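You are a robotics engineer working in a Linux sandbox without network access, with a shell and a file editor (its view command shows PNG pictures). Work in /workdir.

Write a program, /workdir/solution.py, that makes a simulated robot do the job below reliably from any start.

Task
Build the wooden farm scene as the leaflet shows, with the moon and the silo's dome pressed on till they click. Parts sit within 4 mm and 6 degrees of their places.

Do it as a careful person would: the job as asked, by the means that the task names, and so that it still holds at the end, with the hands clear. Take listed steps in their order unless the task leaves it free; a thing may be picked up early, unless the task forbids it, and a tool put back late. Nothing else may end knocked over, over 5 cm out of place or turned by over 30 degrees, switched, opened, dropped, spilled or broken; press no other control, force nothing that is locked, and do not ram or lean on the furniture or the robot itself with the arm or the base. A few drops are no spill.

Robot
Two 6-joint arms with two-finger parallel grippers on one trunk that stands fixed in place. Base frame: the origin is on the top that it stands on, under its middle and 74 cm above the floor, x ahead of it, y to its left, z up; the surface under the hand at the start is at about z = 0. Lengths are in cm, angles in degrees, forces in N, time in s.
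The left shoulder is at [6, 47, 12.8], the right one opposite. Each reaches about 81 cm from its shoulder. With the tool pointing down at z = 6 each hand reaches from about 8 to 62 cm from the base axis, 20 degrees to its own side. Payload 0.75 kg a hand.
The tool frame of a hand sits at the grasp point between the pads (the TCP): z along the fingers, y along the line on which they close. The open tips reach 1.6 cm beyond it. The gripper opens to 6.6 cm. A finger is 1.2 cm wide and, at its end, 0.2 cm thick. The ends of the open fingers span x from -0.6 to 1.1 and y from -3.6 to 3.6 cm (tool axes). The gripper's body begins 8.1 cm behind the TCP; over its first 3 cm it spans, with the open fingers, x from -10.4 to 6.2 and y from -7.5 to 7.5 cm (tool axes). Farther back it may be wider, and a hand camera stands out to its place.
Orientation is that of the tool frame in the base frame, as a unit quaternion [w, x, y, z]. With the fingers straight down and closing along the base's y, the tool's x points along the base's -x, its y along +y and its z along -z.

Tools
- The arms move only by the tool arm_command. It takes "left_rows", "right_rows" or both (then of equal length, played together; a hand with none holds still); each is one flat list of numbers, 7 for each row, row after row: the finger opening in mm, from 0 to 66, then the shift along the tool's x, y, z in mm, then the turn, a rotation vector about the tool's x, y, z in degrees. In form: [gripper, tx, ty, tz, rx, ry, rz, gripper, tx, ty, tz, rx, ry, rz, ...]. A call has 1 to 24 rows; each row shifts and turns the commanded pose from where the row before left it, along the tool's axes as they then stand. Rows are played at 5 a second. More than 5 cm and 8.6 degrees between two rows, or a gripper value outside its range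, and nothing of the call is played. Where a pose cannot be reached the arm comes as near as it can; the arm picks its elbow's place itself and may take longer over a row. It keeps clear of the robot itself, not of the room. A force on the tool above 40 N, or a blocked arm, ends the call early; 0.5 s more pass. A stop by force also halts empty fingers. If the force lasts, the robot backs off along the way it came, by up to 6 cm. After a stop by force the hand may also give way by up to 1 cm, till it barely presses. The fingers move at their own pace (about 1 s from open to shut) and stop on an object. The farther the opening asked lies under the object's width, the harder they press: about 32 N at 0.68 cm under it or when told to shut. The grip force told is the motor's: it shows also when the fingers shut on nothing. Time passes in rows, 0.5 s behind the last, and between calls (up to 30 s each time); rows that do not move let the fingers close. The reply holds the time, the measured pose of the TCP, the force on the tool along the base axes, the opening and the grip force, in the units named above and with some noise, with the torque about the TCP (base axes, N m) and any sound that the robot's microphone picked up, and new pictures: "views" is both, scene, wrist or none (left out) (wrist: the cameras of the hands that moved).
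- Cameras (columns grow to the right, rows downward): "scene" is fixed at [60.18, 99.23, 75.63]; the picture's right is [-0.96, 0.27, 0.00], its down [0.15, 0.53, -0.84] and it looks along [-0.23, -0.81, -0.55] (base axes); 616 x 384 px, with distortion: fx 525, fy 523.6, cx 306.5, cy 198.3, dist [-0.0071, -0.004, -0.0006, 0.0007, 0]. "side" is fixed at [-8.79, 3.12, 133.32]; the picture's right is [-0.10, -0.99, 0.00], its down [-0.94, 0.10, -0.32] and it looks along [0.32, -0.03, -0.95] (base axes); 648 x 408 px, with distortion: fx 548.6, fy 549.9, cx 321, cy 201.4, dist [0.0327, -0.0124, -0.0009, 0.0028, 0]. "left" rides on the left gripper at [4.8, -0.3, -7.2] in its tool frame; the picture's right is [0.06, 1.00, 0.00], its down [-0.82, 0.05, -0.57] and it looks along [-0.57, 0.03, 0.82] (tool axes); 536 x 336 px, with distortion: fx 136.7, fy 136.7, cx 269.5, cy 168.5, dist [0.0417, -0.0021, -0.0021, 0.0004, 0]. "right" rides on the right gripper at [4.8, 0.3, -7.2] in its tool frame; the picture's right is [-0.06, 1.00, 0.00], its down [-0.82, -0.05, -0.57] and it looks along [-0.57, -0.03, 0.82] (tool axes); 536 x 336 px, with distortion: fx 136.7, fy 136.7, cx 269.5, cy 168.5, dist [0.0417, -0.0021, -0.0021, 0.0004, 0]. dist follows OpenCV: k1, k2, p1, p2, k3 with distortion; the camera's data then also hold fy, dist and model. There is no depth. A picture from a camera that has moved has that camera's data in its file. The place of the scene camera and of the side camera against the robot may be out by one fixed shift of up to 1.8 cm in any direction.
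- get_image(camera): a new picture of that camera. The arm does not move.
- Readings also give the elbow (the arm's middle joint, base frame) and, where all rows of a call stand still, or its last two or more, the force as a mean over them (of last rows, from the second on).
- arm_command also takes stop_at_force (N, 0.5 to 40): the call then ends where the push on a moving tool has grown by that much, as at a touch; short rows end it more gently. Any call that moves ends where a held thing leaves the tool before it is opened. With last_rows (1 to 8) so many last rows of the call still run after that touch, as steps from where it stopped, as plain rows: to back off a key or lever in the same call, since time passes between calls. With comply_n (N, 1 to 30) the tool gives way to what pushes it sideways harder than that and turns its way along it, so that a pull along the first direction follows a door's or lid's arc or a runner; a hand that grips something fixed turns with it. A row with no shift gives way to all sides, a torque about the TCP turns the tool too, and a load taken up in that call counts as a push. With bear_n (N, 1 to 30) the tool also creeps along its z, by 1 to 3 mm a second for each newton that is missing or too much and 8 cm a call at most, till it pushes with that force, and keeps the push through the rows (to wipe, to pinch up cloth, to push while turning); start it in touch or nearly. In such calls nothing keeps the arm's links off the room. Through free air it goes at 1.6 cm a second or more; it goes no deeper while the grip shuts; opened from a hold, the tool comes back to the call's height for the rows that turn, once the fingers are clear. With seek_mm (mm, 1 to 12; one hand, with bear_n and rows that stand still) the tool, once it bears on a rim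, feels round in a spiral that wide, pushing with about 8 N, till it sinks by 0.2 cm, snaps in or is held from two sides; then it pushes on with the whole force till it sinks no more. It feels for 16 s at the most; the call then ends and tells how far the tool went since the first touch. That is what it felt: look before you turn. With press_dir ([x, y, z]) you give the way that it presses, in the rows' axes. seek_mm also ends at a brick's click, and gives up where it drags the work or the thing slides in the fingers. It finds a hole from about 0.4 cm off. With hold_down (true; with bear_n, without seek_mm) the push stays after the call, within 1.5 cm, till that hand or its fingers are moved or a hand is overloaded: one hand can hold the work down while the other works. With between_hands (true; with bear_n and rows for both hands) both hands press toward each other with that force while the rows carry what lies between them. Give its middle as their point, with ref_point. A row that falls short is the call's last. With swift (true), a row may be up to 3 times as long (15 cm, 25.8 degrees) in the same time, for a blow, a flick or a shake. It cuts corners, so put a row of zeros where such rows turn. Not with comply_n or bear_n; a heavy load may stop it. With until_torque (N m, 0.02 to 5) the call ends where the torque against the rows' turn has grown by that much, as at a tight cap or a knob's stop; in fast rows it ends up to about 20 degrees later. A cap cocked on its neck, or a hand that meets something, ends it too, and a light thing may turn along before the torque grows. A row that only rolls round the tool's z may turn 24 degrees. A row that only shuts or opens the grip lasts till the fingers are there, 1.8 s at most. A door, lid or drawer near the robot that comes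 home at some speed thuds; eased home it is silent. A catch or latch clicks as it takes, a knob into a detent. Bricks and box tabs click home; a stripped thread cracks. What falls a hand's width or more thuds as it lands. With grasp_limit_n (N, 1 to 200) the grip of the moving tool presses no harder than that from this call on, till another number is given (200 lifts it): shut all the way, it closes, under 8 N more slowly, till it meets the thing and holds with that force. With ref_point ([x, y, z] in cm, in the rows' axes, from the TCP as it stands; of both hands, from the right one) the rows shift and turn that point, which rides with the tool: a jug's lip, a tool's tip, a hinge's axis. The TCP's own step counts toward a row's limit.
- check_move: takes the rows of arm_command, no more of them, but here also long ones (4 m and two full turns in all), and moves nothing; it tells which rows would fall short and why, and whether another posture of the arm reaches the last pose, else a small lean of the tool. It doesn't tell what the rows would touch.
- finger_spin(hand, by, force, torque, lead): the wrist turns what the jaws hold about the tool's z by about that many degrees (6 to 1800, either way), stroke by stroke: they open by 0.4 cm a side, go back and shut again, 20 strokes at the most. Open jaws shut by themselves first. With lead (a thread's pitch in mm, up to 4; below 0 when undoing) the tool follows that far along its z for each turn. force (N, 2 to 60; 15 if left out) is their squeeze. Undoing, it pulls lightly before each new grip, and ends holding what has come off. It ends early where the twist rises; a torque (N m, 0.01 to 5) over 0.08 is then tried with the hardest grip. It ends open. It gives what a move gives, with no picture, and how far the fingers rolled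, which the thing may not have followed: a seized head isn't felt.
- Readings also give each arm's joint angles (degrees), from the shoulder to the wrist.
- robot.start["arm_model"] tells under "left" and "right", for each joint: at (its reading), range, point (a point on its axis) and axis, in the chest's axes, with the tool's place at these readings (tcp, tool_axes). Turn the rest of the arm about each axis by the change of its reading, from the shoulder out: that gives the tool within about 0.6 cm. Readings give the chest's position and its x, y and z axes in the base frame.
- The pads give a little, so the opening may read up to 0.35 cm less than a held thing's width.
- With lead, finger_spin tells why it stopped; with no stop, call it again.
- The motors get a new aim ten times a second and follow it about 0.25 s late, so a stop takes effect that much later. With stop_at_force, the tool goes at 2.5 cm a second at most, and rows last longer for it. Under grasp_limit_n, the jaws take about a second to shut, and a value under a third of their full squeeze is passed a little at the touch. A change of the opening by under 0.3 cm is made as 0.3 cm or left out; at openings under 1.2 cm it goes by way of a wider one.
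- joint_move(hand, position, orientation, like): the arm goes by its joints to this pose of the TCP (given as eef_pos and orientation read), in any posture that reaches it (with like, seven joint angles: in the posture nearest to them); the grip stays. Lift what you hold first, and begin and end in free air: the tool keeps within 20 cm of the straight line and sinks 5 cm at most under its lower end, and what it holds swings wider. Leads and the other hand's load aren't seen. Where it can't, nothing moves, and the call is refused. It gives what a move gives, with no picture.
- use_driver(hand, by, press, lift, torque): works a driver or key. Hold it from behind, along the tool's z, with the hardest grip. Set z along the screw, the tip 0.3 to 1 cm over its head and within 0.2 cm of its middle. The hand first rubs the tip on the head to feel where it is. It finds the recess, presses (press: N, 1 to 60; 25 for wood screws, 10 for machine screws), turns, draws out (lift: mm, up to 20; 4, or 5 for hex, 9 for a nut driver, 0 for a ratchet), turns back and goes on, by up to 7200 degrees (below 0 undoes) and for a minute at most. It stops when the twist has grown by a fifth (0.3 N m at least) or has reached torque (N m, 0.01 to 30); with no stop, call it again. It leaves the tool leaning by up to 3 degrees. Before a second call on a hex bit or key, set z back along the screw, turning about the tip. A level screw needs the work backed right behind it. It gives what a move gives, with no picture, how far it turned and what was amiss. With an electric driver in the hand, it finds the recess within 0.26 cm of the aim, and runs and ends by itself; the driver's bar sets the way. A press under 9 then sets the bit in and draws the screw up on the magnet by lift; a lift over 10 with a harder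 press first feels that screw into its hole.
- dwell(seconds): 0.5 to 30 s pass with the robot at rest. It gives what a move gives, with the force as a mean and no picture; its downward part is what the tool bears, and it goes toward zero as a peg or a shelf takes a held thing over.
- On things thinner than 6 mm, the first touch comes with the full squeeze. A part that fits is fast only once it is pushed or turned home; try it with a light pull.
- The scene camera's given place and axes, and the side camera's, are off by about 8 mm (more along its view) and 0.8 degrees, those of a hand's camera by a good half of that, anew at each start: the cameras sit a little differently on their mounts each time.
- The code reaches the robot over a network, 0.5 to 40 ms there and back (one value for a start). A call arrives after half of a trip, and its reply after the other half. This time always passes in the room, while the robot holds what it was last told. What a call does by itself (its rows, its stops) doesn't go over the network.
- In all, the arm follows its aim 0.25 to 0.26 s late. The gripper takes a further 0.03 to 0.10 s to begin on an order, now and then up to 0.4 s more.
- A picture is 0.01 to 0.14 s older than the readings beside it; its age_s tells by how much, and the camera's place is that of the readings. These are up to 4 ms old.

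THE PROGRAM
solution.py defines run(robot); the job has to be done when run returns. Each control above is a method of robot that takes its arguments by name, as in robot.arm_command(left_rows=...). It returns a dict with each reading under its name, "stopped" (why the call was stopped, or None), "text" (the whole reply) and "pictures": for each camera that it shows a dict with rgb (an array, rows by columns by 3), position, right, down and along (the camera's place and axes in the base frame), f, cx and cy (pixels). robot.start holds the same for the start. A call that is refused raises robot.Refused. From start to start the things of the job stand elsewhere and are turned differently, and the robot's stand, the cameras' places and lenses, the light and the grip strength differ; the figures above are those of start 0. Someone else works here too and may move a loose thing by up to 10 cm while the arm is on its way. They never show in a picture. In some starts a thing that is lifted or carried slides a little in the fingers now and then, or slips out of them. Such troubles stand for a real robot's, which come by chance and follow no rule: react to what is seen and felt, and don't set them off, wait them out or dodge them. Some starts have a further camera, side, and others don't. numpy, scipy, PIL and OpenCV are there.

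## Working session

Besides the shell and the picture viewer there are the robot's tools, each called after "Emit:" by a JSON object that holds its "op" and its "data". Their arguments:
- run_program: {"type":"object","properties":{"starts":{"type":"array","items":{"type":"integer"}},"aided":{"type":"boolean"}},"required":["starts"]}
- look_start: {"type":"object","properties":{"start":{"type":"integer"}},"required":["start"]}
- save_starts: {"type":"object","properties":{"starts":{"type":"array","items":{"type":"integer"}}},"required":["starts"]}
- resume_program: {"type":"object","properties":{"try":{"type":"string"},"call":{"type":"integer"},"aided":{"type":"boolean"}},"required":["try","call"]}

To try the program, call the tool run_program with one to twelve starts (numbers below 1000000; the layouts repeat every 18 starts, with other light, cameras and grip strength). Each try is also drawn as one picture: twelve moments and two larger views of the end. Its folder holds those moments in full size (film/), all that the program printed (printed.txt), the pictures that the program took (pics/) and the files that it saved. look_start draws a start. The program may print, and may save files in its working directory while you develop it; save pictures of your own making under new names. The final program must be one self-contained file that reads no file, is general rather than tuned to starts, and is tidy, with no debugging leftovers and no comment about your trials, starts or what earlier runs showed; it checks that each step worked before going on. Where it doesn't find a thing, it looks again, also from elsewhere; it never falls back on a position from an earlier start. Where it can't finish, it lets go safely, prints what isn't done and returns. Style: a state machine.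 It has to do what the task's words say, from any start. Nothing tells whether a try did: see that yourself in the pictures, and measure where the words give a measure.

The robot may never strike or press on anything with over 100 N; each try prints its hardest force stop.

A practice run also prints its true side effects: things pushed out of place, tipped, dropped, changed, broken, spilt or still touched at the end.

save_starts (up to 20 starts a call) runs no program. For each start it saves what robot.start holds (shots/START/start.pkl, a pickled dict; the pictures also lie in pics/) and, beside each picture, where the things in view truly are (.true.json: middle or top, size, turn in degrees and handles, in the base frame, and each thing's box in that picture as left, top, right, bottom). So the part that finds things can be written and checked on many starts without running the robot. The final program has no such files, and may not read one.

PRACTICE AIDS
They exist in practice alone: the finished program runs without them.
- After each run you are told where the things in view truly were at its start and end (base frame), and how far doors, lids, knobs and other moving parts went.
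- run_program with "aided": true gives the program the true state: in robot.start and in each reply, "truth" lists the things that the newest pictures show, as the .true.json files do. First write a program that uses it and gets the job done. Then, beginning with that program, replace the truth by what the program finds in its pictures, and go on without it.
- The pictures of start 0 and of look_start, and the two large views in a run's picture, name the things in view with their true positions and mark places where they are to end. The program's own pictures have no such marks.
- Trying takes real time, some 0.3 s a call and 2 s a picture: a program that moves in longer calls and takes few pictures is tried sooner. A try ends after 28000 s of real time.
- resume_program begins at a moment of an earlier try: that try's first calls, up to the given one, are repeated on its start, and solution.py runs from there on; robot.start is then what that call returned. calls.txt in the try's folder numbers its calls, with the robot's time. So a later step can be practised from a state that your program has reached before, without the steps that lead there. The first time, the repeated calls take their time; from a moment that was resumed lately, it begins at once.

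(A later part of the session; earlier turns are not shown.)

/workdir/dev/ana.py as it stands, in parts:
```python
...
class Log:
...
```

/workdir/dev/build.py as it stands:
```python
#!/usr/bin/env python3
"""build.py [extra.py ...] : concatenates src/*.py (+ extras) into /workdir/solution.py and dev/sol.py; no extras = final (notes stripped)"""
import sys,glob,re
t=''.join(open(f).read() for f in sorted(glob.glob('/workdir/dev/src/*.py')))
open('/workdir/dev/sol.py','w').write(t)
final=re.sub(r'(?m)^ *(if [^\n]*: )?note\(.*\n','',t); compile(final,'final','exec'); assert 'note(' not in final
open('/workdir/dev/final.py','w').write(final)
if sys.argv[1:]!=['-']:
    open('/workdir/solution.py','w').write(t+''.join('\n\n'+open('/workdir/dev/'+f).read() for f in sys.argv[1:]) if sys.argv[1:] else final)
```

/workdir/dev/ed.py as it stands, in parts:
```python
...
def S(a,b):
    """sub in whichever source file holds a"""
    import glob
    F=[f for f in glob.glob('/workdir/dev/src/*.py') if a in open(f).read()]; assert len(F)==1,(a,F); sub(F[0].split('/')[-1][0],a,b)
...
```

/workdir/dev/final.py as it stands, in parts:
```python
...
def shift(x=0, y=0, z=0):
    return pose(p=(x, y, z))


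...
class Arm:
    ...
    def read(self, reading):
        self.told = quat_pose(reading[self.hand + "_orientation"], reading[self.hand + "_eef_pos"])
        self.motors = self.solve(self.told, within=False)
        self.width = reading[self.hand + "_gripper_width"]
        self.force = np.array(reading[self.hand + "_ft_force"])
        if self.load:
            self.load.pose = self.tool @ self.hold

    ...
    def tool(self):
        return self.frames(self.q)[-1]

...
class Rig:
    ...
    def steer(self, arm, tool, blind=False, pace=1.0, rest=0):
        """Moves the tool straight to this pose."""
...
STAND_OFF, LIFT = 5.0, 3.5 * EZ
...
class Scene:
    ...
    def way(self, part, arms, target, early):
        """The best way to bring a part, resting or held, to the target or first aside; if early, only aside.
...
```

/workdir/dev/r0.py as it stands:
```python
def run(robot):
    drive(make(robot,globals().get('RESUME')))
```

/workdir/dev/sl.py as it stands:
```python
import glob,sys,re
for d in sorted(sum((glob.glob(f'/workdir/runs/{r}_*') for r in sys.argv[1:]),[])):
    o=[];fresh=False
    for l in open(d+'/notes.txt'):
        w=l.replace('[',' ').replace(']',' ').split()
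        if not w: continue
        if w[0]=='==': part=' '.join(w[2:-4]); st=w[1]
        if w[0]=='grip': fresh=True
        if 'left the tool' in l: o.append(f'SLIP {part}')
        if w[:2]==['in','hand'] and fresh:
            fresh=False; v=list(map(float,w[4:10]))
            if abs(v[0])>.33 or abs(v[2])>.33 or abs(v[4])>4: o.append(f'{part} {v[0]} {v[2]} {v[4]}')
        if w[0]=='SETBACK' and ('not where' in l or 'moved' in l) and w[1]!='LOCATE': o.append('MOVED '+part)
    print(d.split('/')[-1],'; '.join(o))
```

View /tmp/a.png

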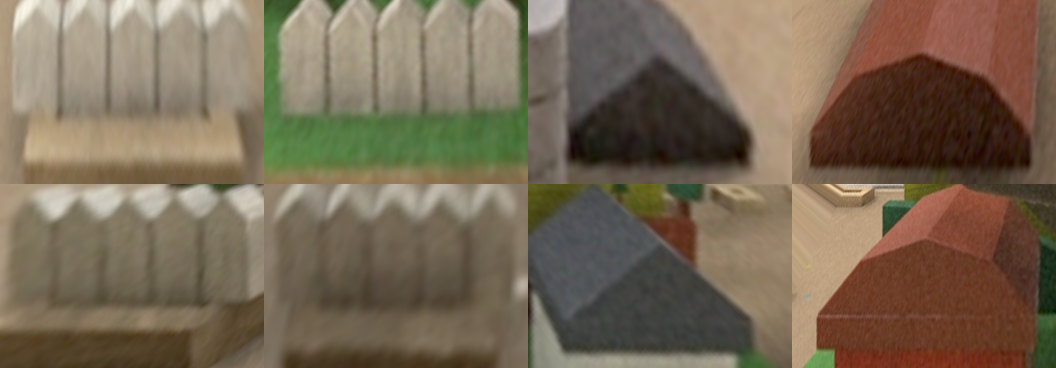

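```bash
cd /workdir/dev && python3 build.py && sed -n 1,105p ../solution.py; python3 -m pyflakes ../solution.py 2>&1 | head; grep -n "#" ../solution.py | grep -v -- "-----"; grep -n -i "open(\|pickle\|print(\|truth\|trial\|debug\|todo" ../solution.py; awk 'length>140' ../solution.py | wc -l; wc -l ../solution.py
```

```text
"""Builds the wooden farm scene. Lengths are in cm; poses are 4 x 4 matrices."""
import contextlib
import functools
import itertools
from collections import Counter, namedtuple
from enum import Enum

import cv2
import numpy as np
from scipy.optimize import least_squares
from scipy.sparse.csgraph import dijkstra
from scipy.spatial import ConvexHull

HANDS = ("left", "right")
OTHER = {"left": "right", "right": "left"}
EX, EY, EZ = np.eye(3)
DEG = np.pi / 180


# ---------------------------------------------------------------- poses

def rot(vector):
    return cv2.Rodrigues(np.array(vector, float))[0]


def rotvec(R):
    v = np.array([R[2, 1] - R[1, 2], R[0, 2] - R[2, 0], R[1, 0] - R[0, 1]]) / 2
    sin, cos = norm(v), (R[0, 0] + R[1, 1] + R[2, 2] - 1) / 2
    if sin > 1e-6:
        return v * np.arctan2(sin, cos) / sin
    return v if cos > 0 else cv2.Rodrigues(np.array(R[:3, :3]))[0].ravel()


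def pose(R=None, p=(0, 0, 0)):
    T = np.eye(4)
    if R is not None:
        T[:3, :3] = R[:3, :3]
    T[:3, 3] = p
    return T


def shift(x=0, y=0, z=0):
    return pose(p=(x, y, z))


def turn(axis, degrees):
    return pose(rot(np.asarray(axis) * degrees * DEG))


def inv(T):
    return pose(T[:3, :3].T, -T[:3, :3].T @ T[:3, 3])


def apply(T, points):
    return np.asarray(points) @ T[:3, :3].T + T[:3, 3]


def nudge(T, d):
    """T shifted by d[:3] and turned about its own origin by d[3:], in the outer axes."""
    return pose(rot(d[3:]) @ T[:3, :3], T[:3, 3] + d[:3])


def gap(A, B):
    """The d for which nudge(B, d) is A."""
    return np.concatenate([A[:3, 3] - B[:3, 3], rotvec(A[:3, :3] @ B[:3, :3].T)])


def norm(v):
    v = np.asarray(v, float)
    return np.sqrt((v * v).sum(-1))


def unit(v):
    return np.asarray(v) / (norm(v)[..., None] + 1e-12)


def yaw_of(T):
    return np.arctan2(T[1, 0] - T[0, 1], T[0, 0] + T[1, 1]) / DEG


def tilt_of(T):
    return np.arccos(np.clip(T[2, 2], -1, 1)) / DEG


def level(T, height):
    return shift(*T[:2, 3], height) @ turn(EZ, yaw_of(T))


def wrap(degrees, period=360):
    return (degrees + period / 2) % period - period / 2


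def quat_pose(q, p):
    w, x, y, z = unit(q)
    return pose(np.array([[1 - 2 * (y * y + z * z), 2 * (x * y - w * z), 2 * (x * z + w * y)],
                          [2 * (x * y + w * z), 1 - 2 * (x * x + z * z), 2 * (y * z - w * x)],
                          [2 * (x * z - w * y), 2 * (y * z + w * x), 1 - 2 * (x * x + y * y)]]), p)


# ---------------------------------------------------------------- shapes

class Solid:
    """A convex body, used to find what is hidden and what would collide."""

    def __init__(self, corners):
python3.13: No module named pyflakes
241:# In a part's own axes x runs to the right, y to the back and z up from its lowest point.
251:# Spots on the doors and windows, spots on the wall beside them, and how the tones of the two differ.
257:# The fingers can hold the plinth between its back edge and the slot of either small hill.
688:# Each colour as the mean and the spread of log brightness, log red/green and log blue/green.
714:# The resemblance from which a part counts as found for want of a better match, and as plainly found.
716:# The pixels within which a fit looks for edges, round by round: by contrast alone, or by colour first.
2199:            # A sinking hand strays away from its shoulder.
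646:    def into_the_open(q):
665:    nodes += [q for end in (arm.q, goal) * effort for q in into_the_open(end)]
2345:        print(f"Stopped because {self.trouble}. Not done: {', '.join(part.name for part in self.due) or 'the last look'}.")
4
2371 ../solution.py
```

```bash
cd /workdir/dev && ./w 050_start105 115 150 | cut -c1-150 | head -30; python3 - <<'E'
import ast,re,collections
src=open('/workdir/dev/final.py').read(); t=ast.parse(src)
words=collections.Counter(re.findall(r'[A-Za-z_]\w*',src))
for n in ast.walk(t):
    if isinstance(n,(ast.FunctionDef,ast.ClassDef)) and words[n.name]<2 and n.name.upper() not in words: print('unused def',n.name)
    if isinstance(n,ast.FunctionDef):
        st={x.id for x in ast.walk(n) if isinstance(x,ast.Name) and isinstance(x.ctx,ast.Store)}; ld={x.id for x in ast.walk(n) if isinstance(x,ast.Name) and isinstance(x.ctx,ast.Load)}
        if st-ld-{'_'}: print(n.name,'unused',st-ld)
    if isinstance(n,ast.Name) and isinstance(n.ctx,ast.Store) and words[n.id]<2: print('once',n.id)
    if isinstance(n,(ast.Import,ast.ImportFrom)):
        for a in n.names:
            if words[a.asname or a.name]<2: print('import',a.name)
import builtins
defined={x.id for x in ast.walk(t) if isinstance(x,ast.Name) and isinstance(x.ctx,ast.Store)}|{x.name for x in ast.walk(t) if isinstance(x,(ast.FunctionDef,ast.ClassDef,ast.ExceptHandler))}|{x.arg for x in ast.walk(t) if isinstance(x,ast.arg)}|{a.asname or a.name for x in ast.walk(t) if isinstance(x,(ast.Import,ast.ImportFrom)) for a in x.names}|set(dir(builtins))
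print('undefined',{x.id for x in ast.walk(t) if isinstance(x,ast.Name)}-defined)
E
```

```text
== CHOOSE None call 119
== TURN None call 119
NB tow right 45 45 0
plinth 0.96 0.96 [0.16 0.21 0. -0.1 -0.02 0.32]
grip 5.66 [0.17 -0.11 -0.4 -0.22 0.73 0.18]
tow [0. -0.31 -0.42 -0.73 0.02 -0.15] 5.66 [11.8 22. -0.9]
plinth 0.94 0.94 [0.08 -0.19 -0. -0.03 0.06 0.49]
SETBACK TURN None the plinth does not turn 
== RECOVER None call 144
plinth 0.90 0.90 [-0. -0.04 0.01 0.04 -0.01 -0.18]
== SURVEY None call 146
== CHOOSE None call 146
== TURN None call 146
NB tow right 45 45 0
plinth 0.97 0.97 [0.04 0.09 -0. -0.04 -0.01 0.17]
grip 5.66 [0.11 -0.16 -0.38 -0.6 0.77 -0.02]
tow [-0.24 -0.26 -0.38 -1.16 0.33 -0.97] 5.66 [12.2 24.8 0.]
tow [-0.24 -0.26 -0.38 -1.25 0.41 -0.82] 5.66 [11.9 24.4 -1.]
tow [-0.24 -0.25 -0.38 -1.25 0.41 -0.83] 5.66 [11.6 23.1 0.5]
tow [0.03 -0.29 -0.39 -1.31 0.35 1.62] 5.66 [10.1 22.2 -0.3]
tow [-0.37 -0.05 -0.41 -0.97 0.18 3.36] 5.66 [9.6 18.7 -0.3]
plinth 0.95 0.95 [0.12 -0.23 -0. -0.02 0.01 -0.37]
unused def run
hand_over unused {'part'}
undefined set()
```

```bash
cd /workdir/runs && for d in 036_* 040_* 041_* 050_*; do awk -v d=$d '/^== /{t=($2=="TURN")} t&&/^NB tow/{printf "%s %s | ", d,$0; n=0} t&&/^grip/{printf "%s", $0} t&&/^tow/{n++; last=$0} t&&/^plinth/&&n{print " n=" n, last; n=0}' $d/notes.txt; done | tr -s ' ' | cut -c1-200
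```

```text
036_start79 NB tow left 30 30 0 | grip 5.66 32.80 [ 0.08 0.28 -0.11 0.22 0.17 -0.37] n=15 tow [ 1.41 1.18 0.01 0.63 -0.63 0.43] 5.66 [ 5.7 -17.2 -1. ]
040_start81 NB tow right 28 28 0 | grip 5.65 [-0. -0.03 0.03 -0.27 -0.46 -0.16] n=14 tow [-0.26 0.21 0.11 -0.32 0.13 4. ] 5.65 [ -9.2 -10.8 0.3]
040_start86 NB tow left 28 28 0 | grip 5.64 [ 0.05 0.25 0.11 -0.25 -0.05 -0.05] n=14 tow [ 0.49 0.01 0.08 -0.77 0.01 0.71] 5.64 [-13. 15.5 1.7]
040_start87 NB tow right 45 45 0 | grip 5.66 [-0. -0.17 0.02 -0.06 0.26 0.12] n=23 tow [-0.21 0.19 0. 0.03 -0.13 3.12] 5.66 [-11. -13.2 -1.7]
040_start89 NB tow left 32 32 0 | grip 5.65 [ 0.07 0.22 -0.01 0.35 0.01 0.14] n=16 tow [ 0.07 -0.49 -0.01 -0.24 -0.35 -0.46] 5.65 [-12.8 16.6 1.1]
041_start89 NB tow left 32 32 0 | grip 5.65 [ 0.14 0.09 0.06 0.13 0.17 -0.03] n=16 tow [ 0.04 -0.13 0.21 -0.42 -0.93 -0.93] 5.72 [-13.1 17. 5.1]
041_start97 NB tow left 30 30 0 | grip 5.65 [ 0.05 0.15 -0.08 0.68 -0.08 -0.28] n=15 tow [ 1.31 1.05 0.06 0.7 -0.59 0.19] 5.67 [ 8.6 -18.4 0.8]
041_start99 NB tow right 28 28 0 | grip 5.65 [-0.02 -0.03 -0.11 -0.21 0.27 -0.54] n=14 tow [-0.38 0.28 0.01 -0.03 -0.29 4.12] 5.65 [ -8.4 -11.4 0.7]
050_start104 NB tow left 28 28 0 | grip 5.66 [ 0.13 0.26 -0.01 0.04 -0.05 0.03] n=14 tow [ 0.21 -0.18 0.02 -0.42 -0.25 0.35] 5.66 [-13.4 16.6 3.2]
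050_start105 NB tow right 45 45 0 | grip 5.66 [ 0.17 -0.11 -0.4 -0.22 0.73 0.18] n=1 tow [ 0. -0.31 -0.42 -0.73 0.02 -0.15] 5.66 [11.8 22. -0.9]
050_start105 NB tow right 45 45 0 | grip 5.66 [ 0.11 -0.16 -0.38 -0.6 0.77 -0.02] n=5 tow [-0.37 -0.05 -0.41 -0.97 0.18 3.36] 5.66 [ 9.6 18.7 -0.3]
050_start105 NB tow right 43 43 0 | grip 5.66 [ 0. -0.17 -0.14 -0.12 0.51 0.07] n=22 tow [-0.23 0.21 -0.12 -0.28 -0.05 3.55] 5.66 [-11.5 -12.7 -1.8]
050_start107 NB tow left 32 32 0 | grip 5.66 [ 0.1 0.17 -0.11 0.41 0.56 0.11] n=16 tow [ 0.18 -0.42 -0.05 0.08 -0.62 -0.44] 5.66 [-13.8 17.5 4.2]
050_start115 NB tow left 30 30 0 | grip 5.64 [-0.04 0.18 -0.1 0.08 -0.14 0.08] n=15 tow [ 1.15 0.98 0.02 0.42 -0.27 0.26] 5.70 [ 8.7 -20. 0.2]
```

```bash
cd /workdir/dev && cat > t1.py <<'E'
from ana import *
L=Log('050_start105')
for m in L.moves:
    if m[0]=='move' and (123<=m[1]<=134 or 178<=m[1]<=190):
        print(m[1],m[4],m[5],m[6],m[7],m[8],m[13].round(1))
E
python3 t1.py
```

```text
124 False [-0.07  0.08  0.09] [-0.1  -0.42  0.99 -0.01 -0.61 -0.13] [-4.6 -7.2 -2.1] 6.59 [ 64.4  54.5  28.7   0.   96.8 144. ]
125 False [ 0.11 -0.05 -0.07] [ 0.2   0.19 -0.49 -0.23  0.42  0.02] [12.7 25.3  1.9] 6.59 [ 64.7  54.3  31.8  -0.2  94.1 144.1]
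126 False [ 0.1  -0.05 -0.03] [ 0.14 -0.27  0.46 -0.08 -0.36  0.19] [11.9 24.6  0.6] 6.59 [ 64.6  53.5  35.7  -0.   90.6 144.3]
127 False [0.02 0.08 0.3 ] [-0.07  0.77 -0.9   0.16  0.87 -0.07] [ -8.9 -17.9  -2. ] 6.59 [ 64.4  54.6  35.7   0.2  90.5 144. ]
128 False [-0.09 -0.06 -0.29] [-0.05 -0.08 -0.39  0.    0.17  0.04] [11.6 24.   0.9] 6.59 [ 64.4  53.7  36.9   0.1  89.1 144.1]
129 False [-0.09  0.02  0.03] [-0.04 -0.44  0.91 -0.13 -0.85  0.05] [12.2 23.4 -0.6] 6.59 [ 64.4  53.4  39.3  -0.1  87.  144.1]
130 False [-0.07 -0.19 -0.47] [ 0.01 -0.21 -0.5   0.03  0.04  0.11] [-1.3 -3.2  2.6] 6.59 [ 64.5  53.8  38.6   0.1  87.  144.2]
133 True [ 0.   -0.31 -0.42] [ 0.03  0.08 -0.95  0.3   0.2  -0.13] [11.8 22.  -0.9] 5.66 [ 64.3  53.8  38.7   0.3  86.8 144.1]
178 False [-0.24 -0.01  0.06] [-0.24  0.26 -0.35  0.01  0.04 -0.18] [ 9.1 19.2  1. ] 6.59 [ 64.9  40.6  54.6   0.   84.7 133.2]
179 False [ 0.03  0.05 -0.05] [-0.01 -0.23  0.31  0.03 -0.15 -0.18] [10.2 18.6 -0.4] 6.59 [ 65.1  40.6  57.4   0.1  82.  133.2]
180 False [ 0.08 -0.07 -0.27] [ 0.19 -0.2  -0.15 -0.21  0.18  0.43] [1.6 3.5 3.4] 6.59 [ 65.3  41.2  58.5  -0.2  80.2 133.8]
181 False [ 0.13 -0.12 -0.08] [ 0.19  0.13 -0.39 -0.03  0.3   0.32] [1.1 2.6 4.5] 6.59 [ 65.3  41.8  59.   -0.   79.3 133.7]
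182 False [-0.07  0.03  0.06] [-0.08  0.2  -0.24  0.    0.22 -0.02] [1.9 2.4 4.4] 6.59 [ 65.1  42.1  59.6   0.   78.6 133.4]
183 False [-0.02  0.07  0.18] [-0.05 -0.06  0.47 -0.   -0.45 -0.35] [2.6 3.9 2.8] 6.59 [ 65.1  42.1  60.9   0.   77.  133. ]
184 False [ 0.08 -0.03 -0.14] [-0.07 -0.29  0.26  0.44 -0.2  -0.26] [1.2 1.4 2.8] 6.59 [ 65.1  42.2  61.1   0.5  76.5 133.1]
187 True [ 0.14  0.05 -0.14] [ 0.01 -0.19  0.07  0.29  0.3  -0.13] [-3.5 -7.3  1.9] 5.66 [ 65.   42.7  60.2   0.3  77.3 133.1]
188 True [ 0.14  0.05 -0.14] [ 0.01 -0.19  0.07  0.29  0.3  -0.13] [-2.3 -6.   1.8] 5.66 [ 65.   42.7  60.2   0.3  77.3 133.1]
189 True [ 0.14  0.05 -0.14] [ 0.01 -0.19  0.07  0.29  0.3  -0.13] [-2.5 -6.2  2.5] 5.66 [ 65.   42.7  60.2   0.3  77.3 133.1]
190 True [-0.35 -0.01 -0.14] [-0.48 -0.16  0.01  0.37 -0.38  1.2 ] [ 9.2 19.1 -0.5] 5.66 [ 65.3  40.2  64.8   0.4  74.5 130.3]
```

```bash
cd /workdir/dev && cat > e1.py <<'E'
from ed import *
S('''        for back in (STAND_OFF, 3.5, 2.2, 1.5, 1.1, 0.5, 0):
            rig.steer(arm, tool @ shift(z=-back))
''','''        for back in (STAND_OFF, 3.5, 2.2, 1.5, 1.1, 0.5, 0, 0, 0):
            if back or arm.tool[2, 3] > tool[2, 3] + 0.2:
                rig.steer(arm, tool @ shift(z=-back))
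''')
S('''        part, rig, (giving, taking) = self.part, self.rig, self.way.between''','''        rig, (giving, taking) = self.rig, self.way.between''')
E
python3 e1.py; python3 build.py H.py r0.py; awk 'length>140' final.py
```

```text
        for spot in ground[blots(views, part.colour, np.median(part.bulk.high - part.bulk.low) / 2, ground + height * EZ, 4 if number else 7)]:
    hopes = [(grasp.cost + sum(s.efforts(arm, grasp).min(initial=np.inf) for s in stations), arm, grasp) for arm in arms for grasp in options]
                cost += (200 if name in ("rack", *RACK) else 20 if name in HOLES else 6) * np.maximum(0, 1 - room(body, yaw, spots) / 2.5) ** 2
            if height < 0.02 or (enough < 0.8 and arm.lag @ axes[:, 2] < -0.25) or (height < 0.24 and groping.worth(self.offset[:2]) > enough):
```

Emit:
{"op": "run_program", "data": {"starts": [116,117,118,119,120,121,122,123,124,125,126,127]}}

```text
start 116: the program ran to its end; ended at 2052 s after 1535 calls; force stops 0; side effects: none; picture: runs/051_start116/film.png
truly, at the start (base frame, cm): farm plinth middle [35.2, 3.5, 2.5], turned -90.0 degrees; night sky panel middle [52.0, 30.5, 8.4], turned -90.0 degrees; wide hill middle [44.8, 30.5, 5.3], turned -90.0 degrees; dark green hill middle [38.4, 37.0, 3.7], turned -90.0 degrees; ploughed hill middle [38.3, 24.0, 3.4], turned -90.0 degrees; picket fence middle [31.9, 36.5, 2.6], turned -90.0 degrees; picket fence middle [31.8, 25.5, 2.6], turned -90.0 degrees; wooden cow middle [25.3, 30.9, 3.0], turned -90.0 degrees; tall fir middle [49.6, -6.6, 5.0], turned 150.0 degrees; short fir middle [44.9, -19.1, 4.0], turned 76.0 degrees; short fir middle [47.8, -37.9, 3.4], turned 116.0 degrees; autumn tree middle [37.9, -37.7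, 2.7], turned 13.0 degrees; wooden barn middle [52.3, 11.0, 2.8], turned -18.0 degrees; barn roof middle [19.3, -17.7, 1.8], turned 144.0 degrees; wooden house middle [56.3, -31.9, 2.8], turned 21.0 degrees; house roof middle [30.6, -35.1, 2.1], turned -76.0 degrees
truly, at the end (base frame, cm): farm plinth middle [35.3, 3.3, 2.5], turned -91.0 degrees; night sky panel middle [42.7, 3.3, 9.7], turned -91.0 degrees; wide hill middle [40.6, 3.2, 6.6], turned -91.0 degrees; dark green hill middle [38.6, 8.8, 5.0], turned -91.0 degrees; ploughed hill middle [38.4, -2.2, 4.7], turned -91.0 degrees; picket fence middle [27.8, 10.9, 3.9], turned -91.0 degrees; picket fence middle [27.6, -4.1, 3.9], turned -90.0 degrees; wooden cow middle [28.1, 3.7, 4.3], turned -91.0 degrees; tall fir middle [35.7, -6.7, 6.3], turned 112.0 degrees; short fir middle [30.8, 13.4, 5.3], turned -5.0 degrees; short fir middle [30.5, -6.6, 5.3], turned -163.0 degrees; autumn tree middle [31.6, 2.2, 4.5], turned 103.0 degrees; wooden barn middle [34.5, 9.6, 5.4], turned -92.0 degrees; barn roof middle [34.5, 9.6, 8.3], turned 88.0 degrees; wooden house middle [33.8, -1.8, 5.6], turned -92.0 degrees; house roof middle [33.8, -1.8, 8.7], turned 87.0 degrees

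start 117: the program ran to its end; ended at 1903 s after 1443 calls; force stops 0; side effects: none; picture: runs/051_start117/film.png
truly, at the start (base frame, cm): farm plinth middle [40.9, -3.5, 2.5], turned -175.0 degrees; night sky panel middle [51.6, 25.0, 8.4], turned -90.0 degrees; wide hill middle [44.5, 25.0, 5.3], turned -90.0 degrees; dark green hill middle [38.0, 31.5, 3.7], turned -90.0 degrees; ploughed hill middle [38.0, 18.5, 3.4], turned -90.0 degrees; picket fence middle [31.5, 31.0, 2.6], turned -90.0 degrees; picket fence middle [31.5, 20.0, 2.6], turned -90.0 degrees; wooden cow middle [25.0, 25.4, 3.0], turned -90.0 degrees; tall fir middle [47.9, -19.8, 5.0], turned 77.0 degrees; short fir middle [51.3, -40.9, 4.0], turned -124.0 degrees; short fir middle [53.5, -30.8, 4.0], turned 140.0 degrees; autumn tree middle [40.5, -39.0, 3.3], turned 57.0 degrees; wooden barn middle [41.5, -22.0, 2.8], turned -90.0 degrees; barn roof middle [33.0, -22.0, 2.1], turned -90.0 degrees; wooden house middle [34.8, -27.9, 3.0], turned 4.0 degrees; house roof middle [19.7, -27.9, 1.8], turned 82.0 degrees
truly, at the end (base frame, cm): farm plinth middle [33.3, -1.4, 2.5], turned -94.0 degrees; night sky panel middle [40.8, -1.9, 9.7], turned -94.0 degrees; wide hill middle [38.7, -1.7, 6.6], turned -94.0 degrees; dark green hill middle [36.9, 3.9, 5.0], turned -94.0 degrees; ploughed hill middle [36.2, -7.1, 4.7], turned -94.0 degrees; picket fence middle [26.2, 6.6, 3.9], turned -93.0 degrees; picket fence middle [25.3, -8.4, 3.9], turned -93.0 degrees; wooden cow middle [26.2, -0.6, 4.3], turned -94.0 degrees; tall fir middle [33.3, -11.4, 6.3], turned 56.0 degrees; short fir middle [29.4, 8.9, 5.3], turned -49.0 degrees; short fir middle [28.1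, -11.1, 5.3], turned -175.0 degrees; autumn tree middle [29.7, -2.3, 4.5], turned -50.0 degrees; wooden barn middle [32.9, 4.9, 5.4], turned -94.0 degrees; barn roof middle [33.0, 4.9, 8.3], turned -95.0 degrees; wooden house middle [31.6, -6.5, 5.6], turned -94.0 degrees; house roof middle [31.6, -6.5, 8.7], turned 86.0 degrees

start 118: the program ran to its end; ended at 2273 s after 1706 calls; force stops 0; side effects: none; picture: runs/051_start118/film.png
truly, at the start (base frame, cm): farm plinth middle [35.0, 3.0, 2.5], turned -90.0 degrees; night sky panel middle [51.6, 30.0, 8.4], turned -90.0 degrees; wide hill middle [44.5, 30.0, 5.3], turned -90.0 degrees; dark green hill middle [38.0, 36.5, 3.7], turned -90.0 degrees; ploughed hill middle [38.0, 23.5, 3.4], turned -90.0 degrees; picket fence middle [31.5, 36.0, 2.6], turned -90.0 degrees; picket fence middle [31.5, 25.0, 2.6], turned -90.0 degrees; wooden cow middle [25.0, 30.4, 3.0], turned -90.0 degrees; tall fir middle [50.0, -5.0, 5.0], turned 71.0 degrees; short fir middle [40.5, -33.4, 4.0], turned 156.0 degrees; short fir middle [62.7, -31.4, 1.2], turned 67.0 degrees; autumn tree middle [48.8, -34.1, 3.3], turned 120.0 degrees; wooden barn middle [52.5, 13.0, 2.8], turned 161.0 degrees; barn roof middle [33.0, -17.0, 2.1], turned -90.0 degrees; wooden house middle [34.0, -34.7, 3.0], turned 53.0 degrees; house roof middle [19.2, -22.8, 1.7], turned 90.0 degrees
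truly, at the end (base frame, cm): farm plinth middle [35.0, 3.0, 2.5], turned -90.0 degrees; night sky panel middle [42.4, 3.0, 9.7], turned -90.0 degrees; wide hill middle [40.3, 3.0, 6.6], turned -90.0 degrees; dark green hill middle [38.2, 8.5, 5.0], turned -90.0 degrees; ploughed hill middle [38.1, -2.5, 4.7], turned -90.0 degrees; picket fence middle [27.4, 10.5, 3.9], turned -90.0 degrees; picket fence middle [27.4, -4.5, 3.9], turned 90.0 degrees; wooden cow middle [27.8, 3.4, 4.3], turned -91.0 degrees; tall fir middle [35.5, -7.0, 6.3], turned 19.0 degrees; short fir middle [30.4, 13.0, 5.3], turned -147.0 degrees; short fir middle [30.3, -7.0, 5.3], turned 149.0 degrees; autumn tree middle [31.4, 1.8, 4.5], turned 107.0 degrees; wooden barn middle [34.2, 9.2, 5.4], turned -90.0 degrees; barn roof middle [34.2, 9.3, 8.3], turned -91.0 degrees; wooden house middle [33.6, -2.2, 5.6], turned -91.0 degrees; house roof middle [33.6, -2.2, 8.7], turned 89.0 degrees

start 119: the program ran to its end; ended at 1924 s after 1504 calls; force stops 0; side effects: none; picture: runs/051_start119/film.png
truly, at the start (base frame, cm): farm plinth middle [35.0, 3.0, 2.5], turned -90.0 degrees; night sky panel middle [51.6, 30.0, 8.4], turned -90.0 degrees; wide hill middle [44.5, 30.0, 5.3], turned -90.0 degrees; dark green hill middle [38.0, 36.5, 3.7], turned -90.0 degrees; ploughed hill middle [38.0, 23.5, 3.4], turned -90.0 degrees; picket fence middle [31.5, 36.0, 2.6], turned -90.0 degrees; picket fence middle [31.5, 25.0, 2.6], turned -90.0 degrees; wooden cow middle [25.0, 30.4, 3.0], turned -90.0 degrees; tall fir middle [51.7, 3.7, 5.0], turned -118.0 degrees; short fir middle [44.7, -22.8, 4.0], turned -164.0 degrees; short fir middle [47.1, -31.6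, 4.0], turned -123.0 degrees; autumn tree middle [53.4, -35.3, 3.3], turned -54.0 degrees; wooden barn middle [38.1, -18.6, 2.8], turned -47.0 degrees; barn roof middle [13.0, -25.7, 1.5], turned -66.0 degrees; wooden house middle [40.4, -28.0, 3.0], turned 29.0 degrees; house roof middle [33.0, -25.5, 2.1], turned -90.0 degrees
truly, at the end (base frame, cm): farm plinth middle [34.9, 3.0, 2.5], turned -90.0 degrees; night sky panel middle [42.4, 3.0, 9.7], turned -90.0 degrees; wide hill middle [40.2, 3.0, 6.6], turned -90.0 degrees; dark green hill middle [38.1, 8.5, 5.0], turned -90.0 degrees; ploughed hill middle [38.1, -2.5, 4.7], turned -90.0 degrees; picket fence middle [27.3, 10.5, 3.9], turned -90.0 degrees; picket fence middle [27.3, -4.5, 3.9], turned -90.0 degrees; wooden cow middle [27.7, 3.3, 4.3], turned -90.0 degrees; tall fir middle [35.5, -7.0, 6.3], turned 172.0 degrees; short fir middle [30.3, 13.0, 5.3], turned -120.0 degrees; short fir middle [30.3, -7.0, 5.3], turned -88.0 degrees; autumn tree middle [31.3, 1.8, 4.5], turned -173.0 degrees; wooden barn middle [34.1, 9.2, 5.4], turned -90.0 degrees; barn roof middle [34.1, 9.3, 8.3], turned 90.0 degrees; wooden house middle [33.5, -2.2, 5.6], turned -90.0 degrees; house roof middle [33.6, -2.2, 8.7], turned -90.0 degrees

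start 120: the program ran to its end; ended at 2089 s after 1589 calls; force stops 0; side effects: none; picture: runs/051_start120/film.png
truly, at the start (base frame, cm): farm plinth middle [35.0, -2.0, 2.5], turned -90.0 degrees; night sky panel middle [51.6, 25.0, 8.4], turned -90.0 degrees; wide hill middle [44.5, 25.0, 5.3], turned -90.0 degrees; dark green hill middle [38.0, 31.5, 3.7], turned -90.0 degrees; ploughed hill middle [38.0, 18.5, 3.4], turned -90.0 degrees; picket fence middle [31.5, 31.0, 2.6], turned -90.0 degrees; picket fence middle [31.5, 20.0, 2.6], turned -90.0 degrees; wooden cow middle [25.0, 25.4, 3.0], turned -90.0 degrees; tall fir middle [48.6, 0.7, 5.0], turned 174.0 degrees; short fir middle [55.9, -32.6, 3.4], turned -163.0 degrees; short fir middle [45.8, -29.5, 4.0], turned 87.0 degrees; autumn tree middle [41.8, -24.1, 3.3], turned -9.0 degrees; wooden barn middle [33.8, -22.4, 2.8], turned 162.0 degrees; barn roof middle [32.6, -30.2, 2.1], turned -3.0 degrees; wooden house middle [49.6, -40.8, 3.0], turned 114.0 degrees; house roof middle [18.3, -26.4, 1.8], turned 140.0 degrees
truly, at the end (base frame, cm): farm plinth middle [35.0, -2.1, 2.5], turned -90.0 degrees; night sky panel middle [42.5, -2.2, 9.7], turned -90.0 degrees; wide hill middle [40.3, -2.1, 6.6], turned -90.0 degrees; dark green hill middle [38.3, 3.4, 5.0], turned -90.0 degrees; ploughed hill middle [38.2, -7.6, 4.7], turned -90.0 degrees; picket fence middle [27.5, 5.5, 3.9], turned -90.0 degrees; picket fence middle [27.4, -9.6, 3.9], turned -91.0 degrees; wooden cow middle [27.8, -1.7, 4.3], turned -91.0 degrees; tall fir middle [35.6, -12.1, 6.3], turned 127.0 degrees; short fir middle [30.3, -12.1, 5.3], turned 179.0 degrees; short fir middle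 [30.5, 7.9, 5.3], turned -12.0 degrees; autumn tree middle [31.4, -3.3, 4.5], turned -32.0 degrees; wooden barn middle [34.3, 4.1, 5.4], turned -90.0 degrees; barn roof middle [34.3, 4.2, 8.3], turned 89.0 degrees; wooden house middle [33.6, -7.3, 5.6], turned -91.0 degrees; house roof middle [33.6, -7.2, 8.7], turned 89.0 degrees

start 121: the program ran to its end; ended at 1807 s after 1389 calls; force stops 0; side effects: none; picture: runs/051_start121/film.png
truly, at the start (base frame, cm): farm plinth middle [35.0, 3.0, 2.5], turned -90.0 degrees; night sky panel middle [51.6, 30.0, 8.4], turned -90.0 degrees; wide hill middle [44.5, 30.0, 5.3], turned -90.0 degrees; dark green hill middle [38.0, 36.5, 3.7], turned -90.0 degrees; ploughed hill middle [38.0, 23.5, 3.4], turned -90.0 degrees; picket fence middle [31.5, 36.0, 2.6], turned -90.0 degrees; picket fence middle [31.5, 25.0, 2.6], turned -90.0 degrees; wooden cow middle [25.0, 30.4, 3.0], turned -90.0 degrees; tall fir middle [48.3, -15.6, 5.0], turned 35.0 degrees; short fir middle [36.0, -33.0, 4.0], turned -86.0 degrees; short fir middle [48.0, -29.5, 4.0], turned -5.0 degrees; autumn tree middle [40.9, -36.5, 3.3], turned 167.0 degrees; wooden barn middle [49.4, 9.4, 2.8], turned 143.0 degrees; barn roof middle [29.6, -35.1, 2.1], turned 174.0 degrees; wooden house middle [55.6, -32.6, 2.9], turned 133.0 degrees; house roof middle [32.4, -21.9, 2.1], turned -150.0 degrees
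truly, at the end (base frame, cm): farm plinth middle [35.0, 3.0, 2.5], turned -90.0 degrees; night sky panel middle [42.4, 3.0, 9.7], turned -90.0 degrees; wide hill middle [40.3, 3.0, 6.6], turned -90.0 degrees; dark green hill middle [38.2, 8.4, 5.0], turned -90.0 degrees; ploughed hill middle [38.2, -2.5, 4.7], turned -90.0 degrees; picket fence middle [27.4, 10.4, 3.9], turned -90.0 degrees; picket fence middle [27.4, -4.5, 3.9], turned -90.0 degrees; wooden cow middle [27.8, 3.3, 4.3], turned -89.0 degrees; tall fir middle [35.6, -7.0, 6.3], turned 56.0 degrees; short fir middle [30.3, 12.9, 5.3], turned -32.0 degrees; short fir middle [30.4, -7.0, 5.3], turned 30.0 degrees; autumn tree middle [31.4, 1.7, 4.5], turned 161.0 degrees; wooden barn middle [34.1, 9.2, 5.4], turned -91.0 degrees; barn roof middle [34.1, 9.2, 8.3], turned -91.0 degrees; wooden house middle [33.6, -2.2, 5.6], turned -90.0 degrees; house roof middle [33.6, -2.2, 8.7], turned -90.0 degrees

start 122: the program ran to its end; ended at 2142 s after 1604 calls; force stops 0; side effects: none; picture: runs/051_start122/film.png
truly, at the start (base frame, cm): farm plinth middle [38.2, 2.9, 2.5], turned -5.0 degrees; night sky panel middle [51.6, 30.0, 8.4], turned -90.0 degrees; wide hill middle [44.5, 30.0, 5.3], turned -90.0 degrees; dark green hill middle [38.0, 36.5, 3.7], turned -90.0 degrees; ploughed hill middle [38.0, 23.5, 3.4], turned -90.0 degrees; picket fence middle [31.5, 36.0, 2.6], turned -90.0 degrees; picket fence middle [31.5, 25.0, 2.6], turned -90.0 degrees; wooden cow middle [25.0, 30.4, 3.0], turned -90.0 degrees; tall fir middle [46.7, -16.3, 5.0], turned 118.0 degrees; short fir middle [51.4, -19.4, 4.0], turned -153.0 degrees; short fir middle [50.4, -31.8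, 4.0], turned -134.0 degrees; autumn tree middle [52.2, -36.7, 3.3], turned -136.0 degrees; wooden barn middle [41.1, -14.7, 2.8], turned -60.0 degrees; barn roof middle [32.9, -15.6, 2.1], turned -27.0 degrees; wooden house middle [37.5, -33.5, 3.0], turned 162.0 degrees; house roof middle [26.4, -25.9, 2.1], turned -110.0 degrees
truly, at the end (base frame, cm): farm plinth middle [31.7, 1.6, 2.5], turned -91.0 degrees; night sky panel middle [39.2, 1.5, 9.7], turned -91.0 degrees; wide hill middle [37.1, 1.5, 6.6], turned -91.0 degrees; dark green hill middle [35.1, 7.0, 5.0], turned -91.0 degrees; ploughed hill middle [34.8, -3.9, 4.7], turned -91.0 degrees; picket fence middle [24.3, 9.3, 3.9], turned -91.0 degrees; picket fence middle [24.0, -5.7, 3.9], turned -91.0 degrees; wooden cow middle [24.5, 2.1, 4.3], turned -91.0 degrees; tall fir middle [32.1, -8.4, 6.3], turned 75.0 degrees; short fir middle [27.4, 11.7, 5.3], turned 113.0 degrees; short fir middle [26.9, -8.3, 5.3], turned -163.0 degrees; autumn tree middle [28.1, 0.5, 4.5], turned -75.0 degrees; wooden barn middle [31.1, 7.9, 5.4], turned -91.0 degrees; barn roof middle [31.1, 7.9, 8.3], turned -92.0 degrees; wooden house middle [30.2, -3.5, 5.6], turned -92.0 degrees; house roof middle [30.2, -3.5, 8.7], turned -92.0 degrees

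start 123: the program ran to its end; ended at 1930 s after 1428 calls; force stops 0; side effects: none; picture: runs/051_start123/film.png
truly, at the start (base frame, cm): farm plinth middle [38.2, 1.9, 2.5], turned 100.0 degrees; night sky panel middle [51.6, 30.0, 8.4], turned -90.0 degrees; wide hill middle [44.5, 30.0, 5.3], turned -90.0 degrees; dark green hill middle [38.0, 36.5, 3.7], turned -90.0 degrees; ploughed hill middle [38.0, 23.5, 3.4], turned -90.0 degrees; picket fence middle [31.5, 36.0, 2.6], turned -90.0 degrees; picket fence middle [31.5, 25.0, 2.6], turned -90.0 degrees; wooden cow middle [25.0, 30.4, 3.0], turned -90.0 degrees; tall fir middle [53.8, -4.1, 5.0], turned 135.0 degrees; short fir middle [37.5, -23.1, 4.0], turned -179.0 degrees; short fir middle [54.3, -21.4, 4.0], turned 60.0 degrees; autumn tree middle [54.5, -36.2, 3.3], turned -114.0 degrees; wooden barn middle [41.5, -17.0, 2.8], turned -90.0 degrees; barn roof middle [32.5, -35.3, 2.1], turned 68.0 degrees; wooden house middle [44.5, -27.2, 3.0], turned 42.0 degrees; house roof middle [13.2, -19.4, 1.5], turned -90.0 degrees
truly, at the end (base frame, cm): farm plinth middle [32.8, 2.5, 2.5], turned -94.0 degrees; night sky panel middle [40.2, 1.9, 9.7], turned -94.0 degrees; wide hill middle [38.1, 2.1, 6.6], turned -94.0 degrees; dark green hill middle [36.4, 7.7, 5.0], turned -94.0 degrees; ploughed hill middle [35.6, -3.2, 4.7], turned -94.0 degrees; picket fence middle [25.7, 10.5, 3.9], turned 85.0 degrees; picket fence middle [24.7, -4.4, 3.9], turned -94.0 degrees; wooden cow middle [25.6, 3.4, 4.3], turned -94.0 degrees; tall fir middle [32.6, -7.5, 6.3], turned 98.0 degrees; short fir middle [28.9, 12.9, 5.3], turned 100.0 degrees; short fir middle [27.4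, -7.1, 5.3], turned 68.0 degrees; autumn tree middle [29.1, 1.6, 4.5], turned 123.0 degrees; wooden barn middle [32.4, 8.8, 5.4], turned -94.0 degrees; barn roof middle [32.5, 8.8, 8.3], turned 86.0 degrees; wooden house middle [31.0, -2.5, 5.6], turned -94.0 degrees; house roof middle [31.0, -2.5, 8.7], turned -94.0 degrees

start 124: the program ran to its end; ended at 2145 s after 1578 calls; force stops 0; side effects: none; picture: runs/051_start124/film.png
truly, at the start (base frame, cm): farm plinth middle [35.0, 3.0, 2.5], turned -90.0 degrees; night sky panel middle [51.6, 30.0, 8.4], turned -90.0 degrees; wide hill middle [44.5, 30.0, 5.3], turned -90.0 degrees; dark green hill middle [38.0, 36.5, 3.7], turned -90.0 degrees; ploughed hill middle [38.0, 23.5, 3.4], turned -90.0 degrees; picket fence middle [31.5, 36.0, 2.6], turned -90.0 degrees; picket fence middle [31.5, 25.0, 2.6], turned -90.0 degrees; wooden cow middle [25.0, 30.4, 3.0], turned -90.0 degrees; tall fir middle [45.5, -17.8, 5.0], turned 72.0 degrees; short fir middle [35.3, -31.2, 4.0], turned 35.0 degrees; short fir middle [55.8, -28.3, 3.4], turned -98.0 degrees; autumn tree middle [47.7, -31.8, 3.3], turned -89.0 degrees; wooden barn middle [49.0, 8.7, 2.8], turned 136.0 degrees; barn roof middle [32.6, -22.7, 2.1], turned -112.0 degrees; wooden house middle [46.3, -24.2, 3.0], turned 151.0 degrees; house roof middle [28.2, -31.4, 2.1], turned -137.0 degrees
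truly, at the end (base frame, cm): farm plinth middle [35.0, 3.0, 2.5], turned -90.0 degrees; night sky panel middle [42.4, 3.0, 9.7], turned -90.0 degrees; wide hill middle [40.3, 3.0, 6.6], turned -90.0 degrees; dark green hill middle [38.2, 8.5, 5.0], turned -90.0 degrees; ploughed hill middle [38.2, -2.5, 4.7], turned -90.0 degrees; picket fence middle [27.4, 10.6, 3.9], turned -90.0 degrees; picket fence middle [27.3, -4.4, 3.9], turned -90.0 degrees; wooden cow middle [27.8, 3.4, 4.3], turned -90.0 degrees; tall fir middle [35.5, -7.0, 6.3], turned 135.0 degrees; short fir middle [30.4, 13.0, 5.3], turned 114.0 degrees; short fir middle [30.3, -7.0, 5.3], turned -45.0 degrees; autumn tree middle [31.3, 1.8, 4.5], turned 131.0 degrees; wooden barn middle [34.2, 9.2, 5.4], turned -90.0 degrees; barn roof middle [34.2, 9.3, 8.3], turned -90.0 degrees; wooden house middle [33.5, -2.2, 5.6], turned -91.0 degrees; house roof middle [33.6, -2.2, 8.7], turned -91.0 degrees

start 125: the program ran to its end; ended at 1976 s after 1490 calls; force stops 0; side effects: none; picture: runs/051_start125/film.png
truly, at the start (base frame, cm): farm plinth middle [37.0, 1.8, 2.5], turned 14.0 degrees; night sky panel middle [51.6, 30.0, 8.4], turned -90.0 degrees; wide hill middle [44.5, 30.0, 5.3], turned -90.0 degrees; dark green hill middle [38.0, 36.5, 3.7], turned -90.0 degrees; ploughed hill middle [38.0, 23.5, 3.4], turned -90.0 degrees; picket fence middle [31.5, 36.0, 2.6], turned -90.0 degrees; picket fence middle [31.5, 25.0, 2.6], turned -90.0 degrees; wooden cow middle [25.0, 30.4, 3.0], turned -90.0 degrees; tall fir middle [45.8, -16.5, 5.0], turned 175.0 degrees; short fir middle [35.2, -26.3, 4.0], turned 37.0 degrees; short fir middle [50.5, -21.4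, 4.0], turned 8.0 degrees; autumn tree middle [42.7, -31.4, 3.3], turned 4.0 degrees; wooden barn middle [41.5, -17.0, 2.8], turned -90.0 degrees; barn roof middle [33.0, -15.0, 2.1], turned 176.0 degrees; wooden house middle [54.0, -33.1, 3.0], turned -18.0 degrees; house roof middle [32.5, -32.0, 2.1], turned 83.0 degrees
truly, at the end (base frame, cm): farm plinth middle [32.1, 0.8, 2.5], turned -89.0 degrees; night sky panel middle [39.5, 0.9, 9.7], turned -89.0 degrees; wide hill middle [37.4, 0.9, 6.6], turned -89.0 degrees; dark green hill middle [35.2, 6.3, 5.0], turned -89.0 degrees; ploughed hill middle [35.5, -4.6, 4.7], turned -89.0 degrees; picket fence middle [24.4, 8.1, 3.9], turned -88.0 degrees; picket fence middle [24.7, -6.9, 3.9], turned -88.0 degrees; wooden cow middle [24.9, 1.0, 4.3], turned -88.0 degrees; tall fir middle [33.0, -9.2, 6.3], turned 140.0 degrees; short fir middle [27.3, 10.7, 5.3], turned 107.0 degrees; short fir middle [27.8, -9.4, 5.3], turned 55.0 degrees; autumn tree middle [28.6, -0.5, 4.5], turned -129.0 degrees; wooden barn middle [31.2, 7.0, 5.4], turned -88.0 degrees; barn roof middle [31.2, 7.0, 8.3], turned -88.0 degrees; wooden house middle [30.9, -4.4, 5.6], turned -90.0 degrees; house roof middle [30.9, -4.5, 8.7], turned 90.0 degrees

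start 126: the program ran to its end; ended at 1956 s after 1473 calls; force stops 0; side effects: none; picture: runs/051_start126/film.png
truly, at the start (base frame, cm): farm plinth middle [30.0, -2.0, 2.5], turned -90.0 degrees; night sky panel middle [46.6, 25.0, 8.4], turned -90.0 degrees; wide hill middle [39.5, 25.0, 5.3], turned -90.0 degrees; dark green hill middle [33.0, 31.5, 3.7], turned -90.0 degrees; ploughed hill middle [33.0, 18.5, 3.4], turned -90.0 degrees; picket fence middle [26.5, 31.0, 2.6], turned -90.0 degrees; picket fence middle [26.5, 20.0, 2.6], turned -90.0 degrees; wooden cow middle [20.0, 25.4, 3.0], turned -90.0 degrees; tall fir middle [46.6, -12.7, 5.0], turned 48.0 degrees; short fir middle [42.6, -41.9, 4.0], turned 111.0 degrees; short fir middle [33.8, -35.8, 4.0], turned 10.0 degrees; autumn tree middle [52.7, -31.8, 1.1], turned 115.0 degrees; wooden barn middle [44.3, -1.8, 2.8], turned -126.0 degrees; barn roof middle [28.0, -22.0, 2.1], turned -90.0 degrees; wooden house middle [41.1, -24.8, 3.0], turned -169.0 degrees; house roof middle [22.0, -30.6, 2.1], turned -144.0 degrees
truly, at the end (base frame, cm): farm plinth middle [30.0, -2.0, 2.5], turned -90.0 degrees; night sky panel middle [37.4, -2.0, 9.7], turned -90.0 degrees; wide hill middle [35.3, -2.0, 6.6], turned -90.0 degrees; dark green hill middle [33.2, 3.5, 5.0], turned -90.0 degrees; ploughed hill middle [33.2, -7.5, 4.7], turned -90.0 degrees; picket fence middle [22.3, 5.5, 3.9], turned -90.0 degrees; picket fence middle [22.4, -9.5, 3.9], turned -91.0 degrees; wooden cow middle [22.8, -1.7, 4.3], turned -90.0 degrees; tall fir middle [30.6, -12.0, 6.3], turned -5.0 degrees; short fir middle [25.4, 8.0, 5.3], turned -82.0 degrees; short fir middle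 [25.4, -12.0, 5.3], turned 52.0 degrees; autumn tree middle [26.4, -3.2, 4.5], turned 101.0 degrees; wooden barn middle [29.2, 4.2, 5.4], turned -90.0 degrees; barn roof middle [29.2, 4.3, 8.3], turned -90.0 degrees; wooden house middle [28.6, -7.2, 5.6], turned -91.0 degrees; house roof middle [28.6, -7.1, 8.7], turned -91.0 degrees

start 127: the program ran to its end; ended at 1972 s after 1423 calls; force stops 0; side effects: none; picture: runs/051_start127/film.png
truly, at the start (base frame, cm): farm plinth middle [35.0, 3.0, 2.5], turned -90.0 degrees; night sky panel middle [51.6, 30.0, 8.4], turned -90.0 degrees; wide hill middle [44.5, 30.0, 5.3], turned -90.0 degrees; dark green hill middle [38.0, 36.5, 3.7], turned -90.0 degrees; ploughed hill middle [38.0, 23.5, 3.4], turned -90.0 degrees; picket fence middle [31.5, 36.0, 2.6], turned -90.0 degrees; picket fence middle [31.5, 25.0, 2.6], turned -90.0 degrees; wooden cow middle [25.0, 30.4, 3.0], turned -90.0 degrees; tall fir middle [51.4, -7.1, 5.0], turned 158.0 degrees; short fir middle [54.8, -36.4, 4.0], turned -83.0 degrees; short fir middle [42.4, -23.1, 4.0], turned -75.0 degrees; autumn tree middle [44.2, -36.6, 3.3], turned -132.0 degrees; wooden barn middle [37.4, -17.2, 2.8], turned -78.0 degrees; barn roof middle [28.9, -36.5, 2.1], turned 80.0 degrees; wooden house middle [55.8, -30.9, 2.9], turned 100.0 degrees; house roof middle [31.1, -28.4, 2.1], turned 6.0 degrees
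truly, at the end (base frame, cm): farm plinth middle [34.9, 3.0, 2.5], turned -90.0 degrees; night sky panel middle [42.4, 3.0, 9.7], turned -90.0 degrees; wide hill middle [40.3, 3.0, 6.6], turned -90.0 degrees; dark green hill middle [38.2, 8.5, 5.0], turned -90.0 degrees; ploughed hill middle [38.1, -2.5, 4.7], turned -90.0 degrees; picket fence middle [27.4, 10.5, 3.9], turned -90.0 degrees; picket fence middle [27.4, -4.5, 3.9], turned 90.0 degrees; wooden cow middle [27.8, 3.3, 4.3], turned -90.0 degrees; tall fir middle [35.5, -7.0, 6.3], turned 123.0 degrees; short fir middle [30.3, -7.0, 5.3], turned -41.0 degrees; short fir middle [30.4, 13.0, 5.3], turned -29.0 degrees; autumn tree middle [31.3, 1.8, 4.5], turned -146.0 degrees; wooden barn middle [34.2, 9.2, 5.4], turned -90.0 degrees; barn roof middle [34.2, 9.3, 8.3], turned -90.0 degrees; wooden house middle [33.6, -2.2, 5.6], turned -90.0 degrees; house roof middle [33.6, -2.2, 8.7], turned 89.0 degrees
```

```bash
cd /workdir/dev && ./b 051 | sed -E 's/ [a-z]+:(l|r|lr|rl)[0-3](\([^)]*\))?//g; s/<[0-9]+ NB snap[^>]*>//' | cut -c1-700; python3 sl.py 051 | awk 'NF>1'
```

```text
051_start116 <465 NB not in 0.05 0.3 0.52 0.69 7.27> <465 NB not in 0.68 0.11 0.72 0.71 9.36> <465 NB not in 0.7 0.11 0.72 0.73 8.96> <465 NB not in 0.14 0.08 0.65 0.69 7.38> <465 INSERT green hill the green hill has shifted in the fingers> gh:aside gh:rl6  calls 1533
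051_start117 <102 NB tow right 28 28 0> sky:l7  calls 1441
051_start118 <662 INSERT barn the barn has shifted in the fingers> <724 NB examined 0.09 1 2> <771 INSERT barn the barn has shifted in the fingers> bar:aside bar:rl9  rfr:aside calls 1704
051_start119 sky:l4  lfr:r5 calls 1502
051_start120 tfr:aside sky:l8 moo:aside <612 NB not in 0.06 0.18 0.55 0.67 7.38> <947 PICK dome the dome is not where it was> <953 LOCATE dome the dome is not where it was>  calls 1587
051_start121 calls 1387
051_start122 <57 NB hard route right> <106 NB tow left 28 28 0> bar:aside <530 NB not in 0.11 0.19 0.63 0.71 7.10> <530 NB not in 0.14 0.18 0.6 0.67 7.91> <530 NB not in 0.07 0.22 0.55 0.65 7.12> <530 NB not in 0.11 0.13 0.54 0.61 7.39> <530 INSERT green hill the green hill has shifted in the fingers> gh:aside gh:rl5 calls 1602
051_start123 <92 NB tow right 45 45 0>  calls 1426
051_start124 <57 NB hard route right> bar:aside sky:l4 <847 LOCATE house roof the house roof is not where it was>  <1348 CHECK autumn tree the autumn tree does not sit right> calls 1576
051_start125 <110 NB tow left 32 32 0> <491 NB not in 0.13 0.01 0.62 0.67 8.47>  calls 1488
051_start126 bar:aside moo:r4(0.74 0.10 3.95)  at:aside calls 1471
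051_start127 <57 NB hard route right> hou:aside  calls 1421
051_start120 MOVED dome
051_start121 ploughed hill -0.11 0.0 4.59
051_start122 ploughed hill -0.2 0.47 0.12
051_start124 sky -0.29 0.35 0.21; left fir 0.27 -0.53 0.89
051_start127 moon 0.06 -0.03 -4.65; house 0.11 0.45 -0.85; barn roof -0.17 0.36 0.46; cow 0.11 -0.34 -2.46
```

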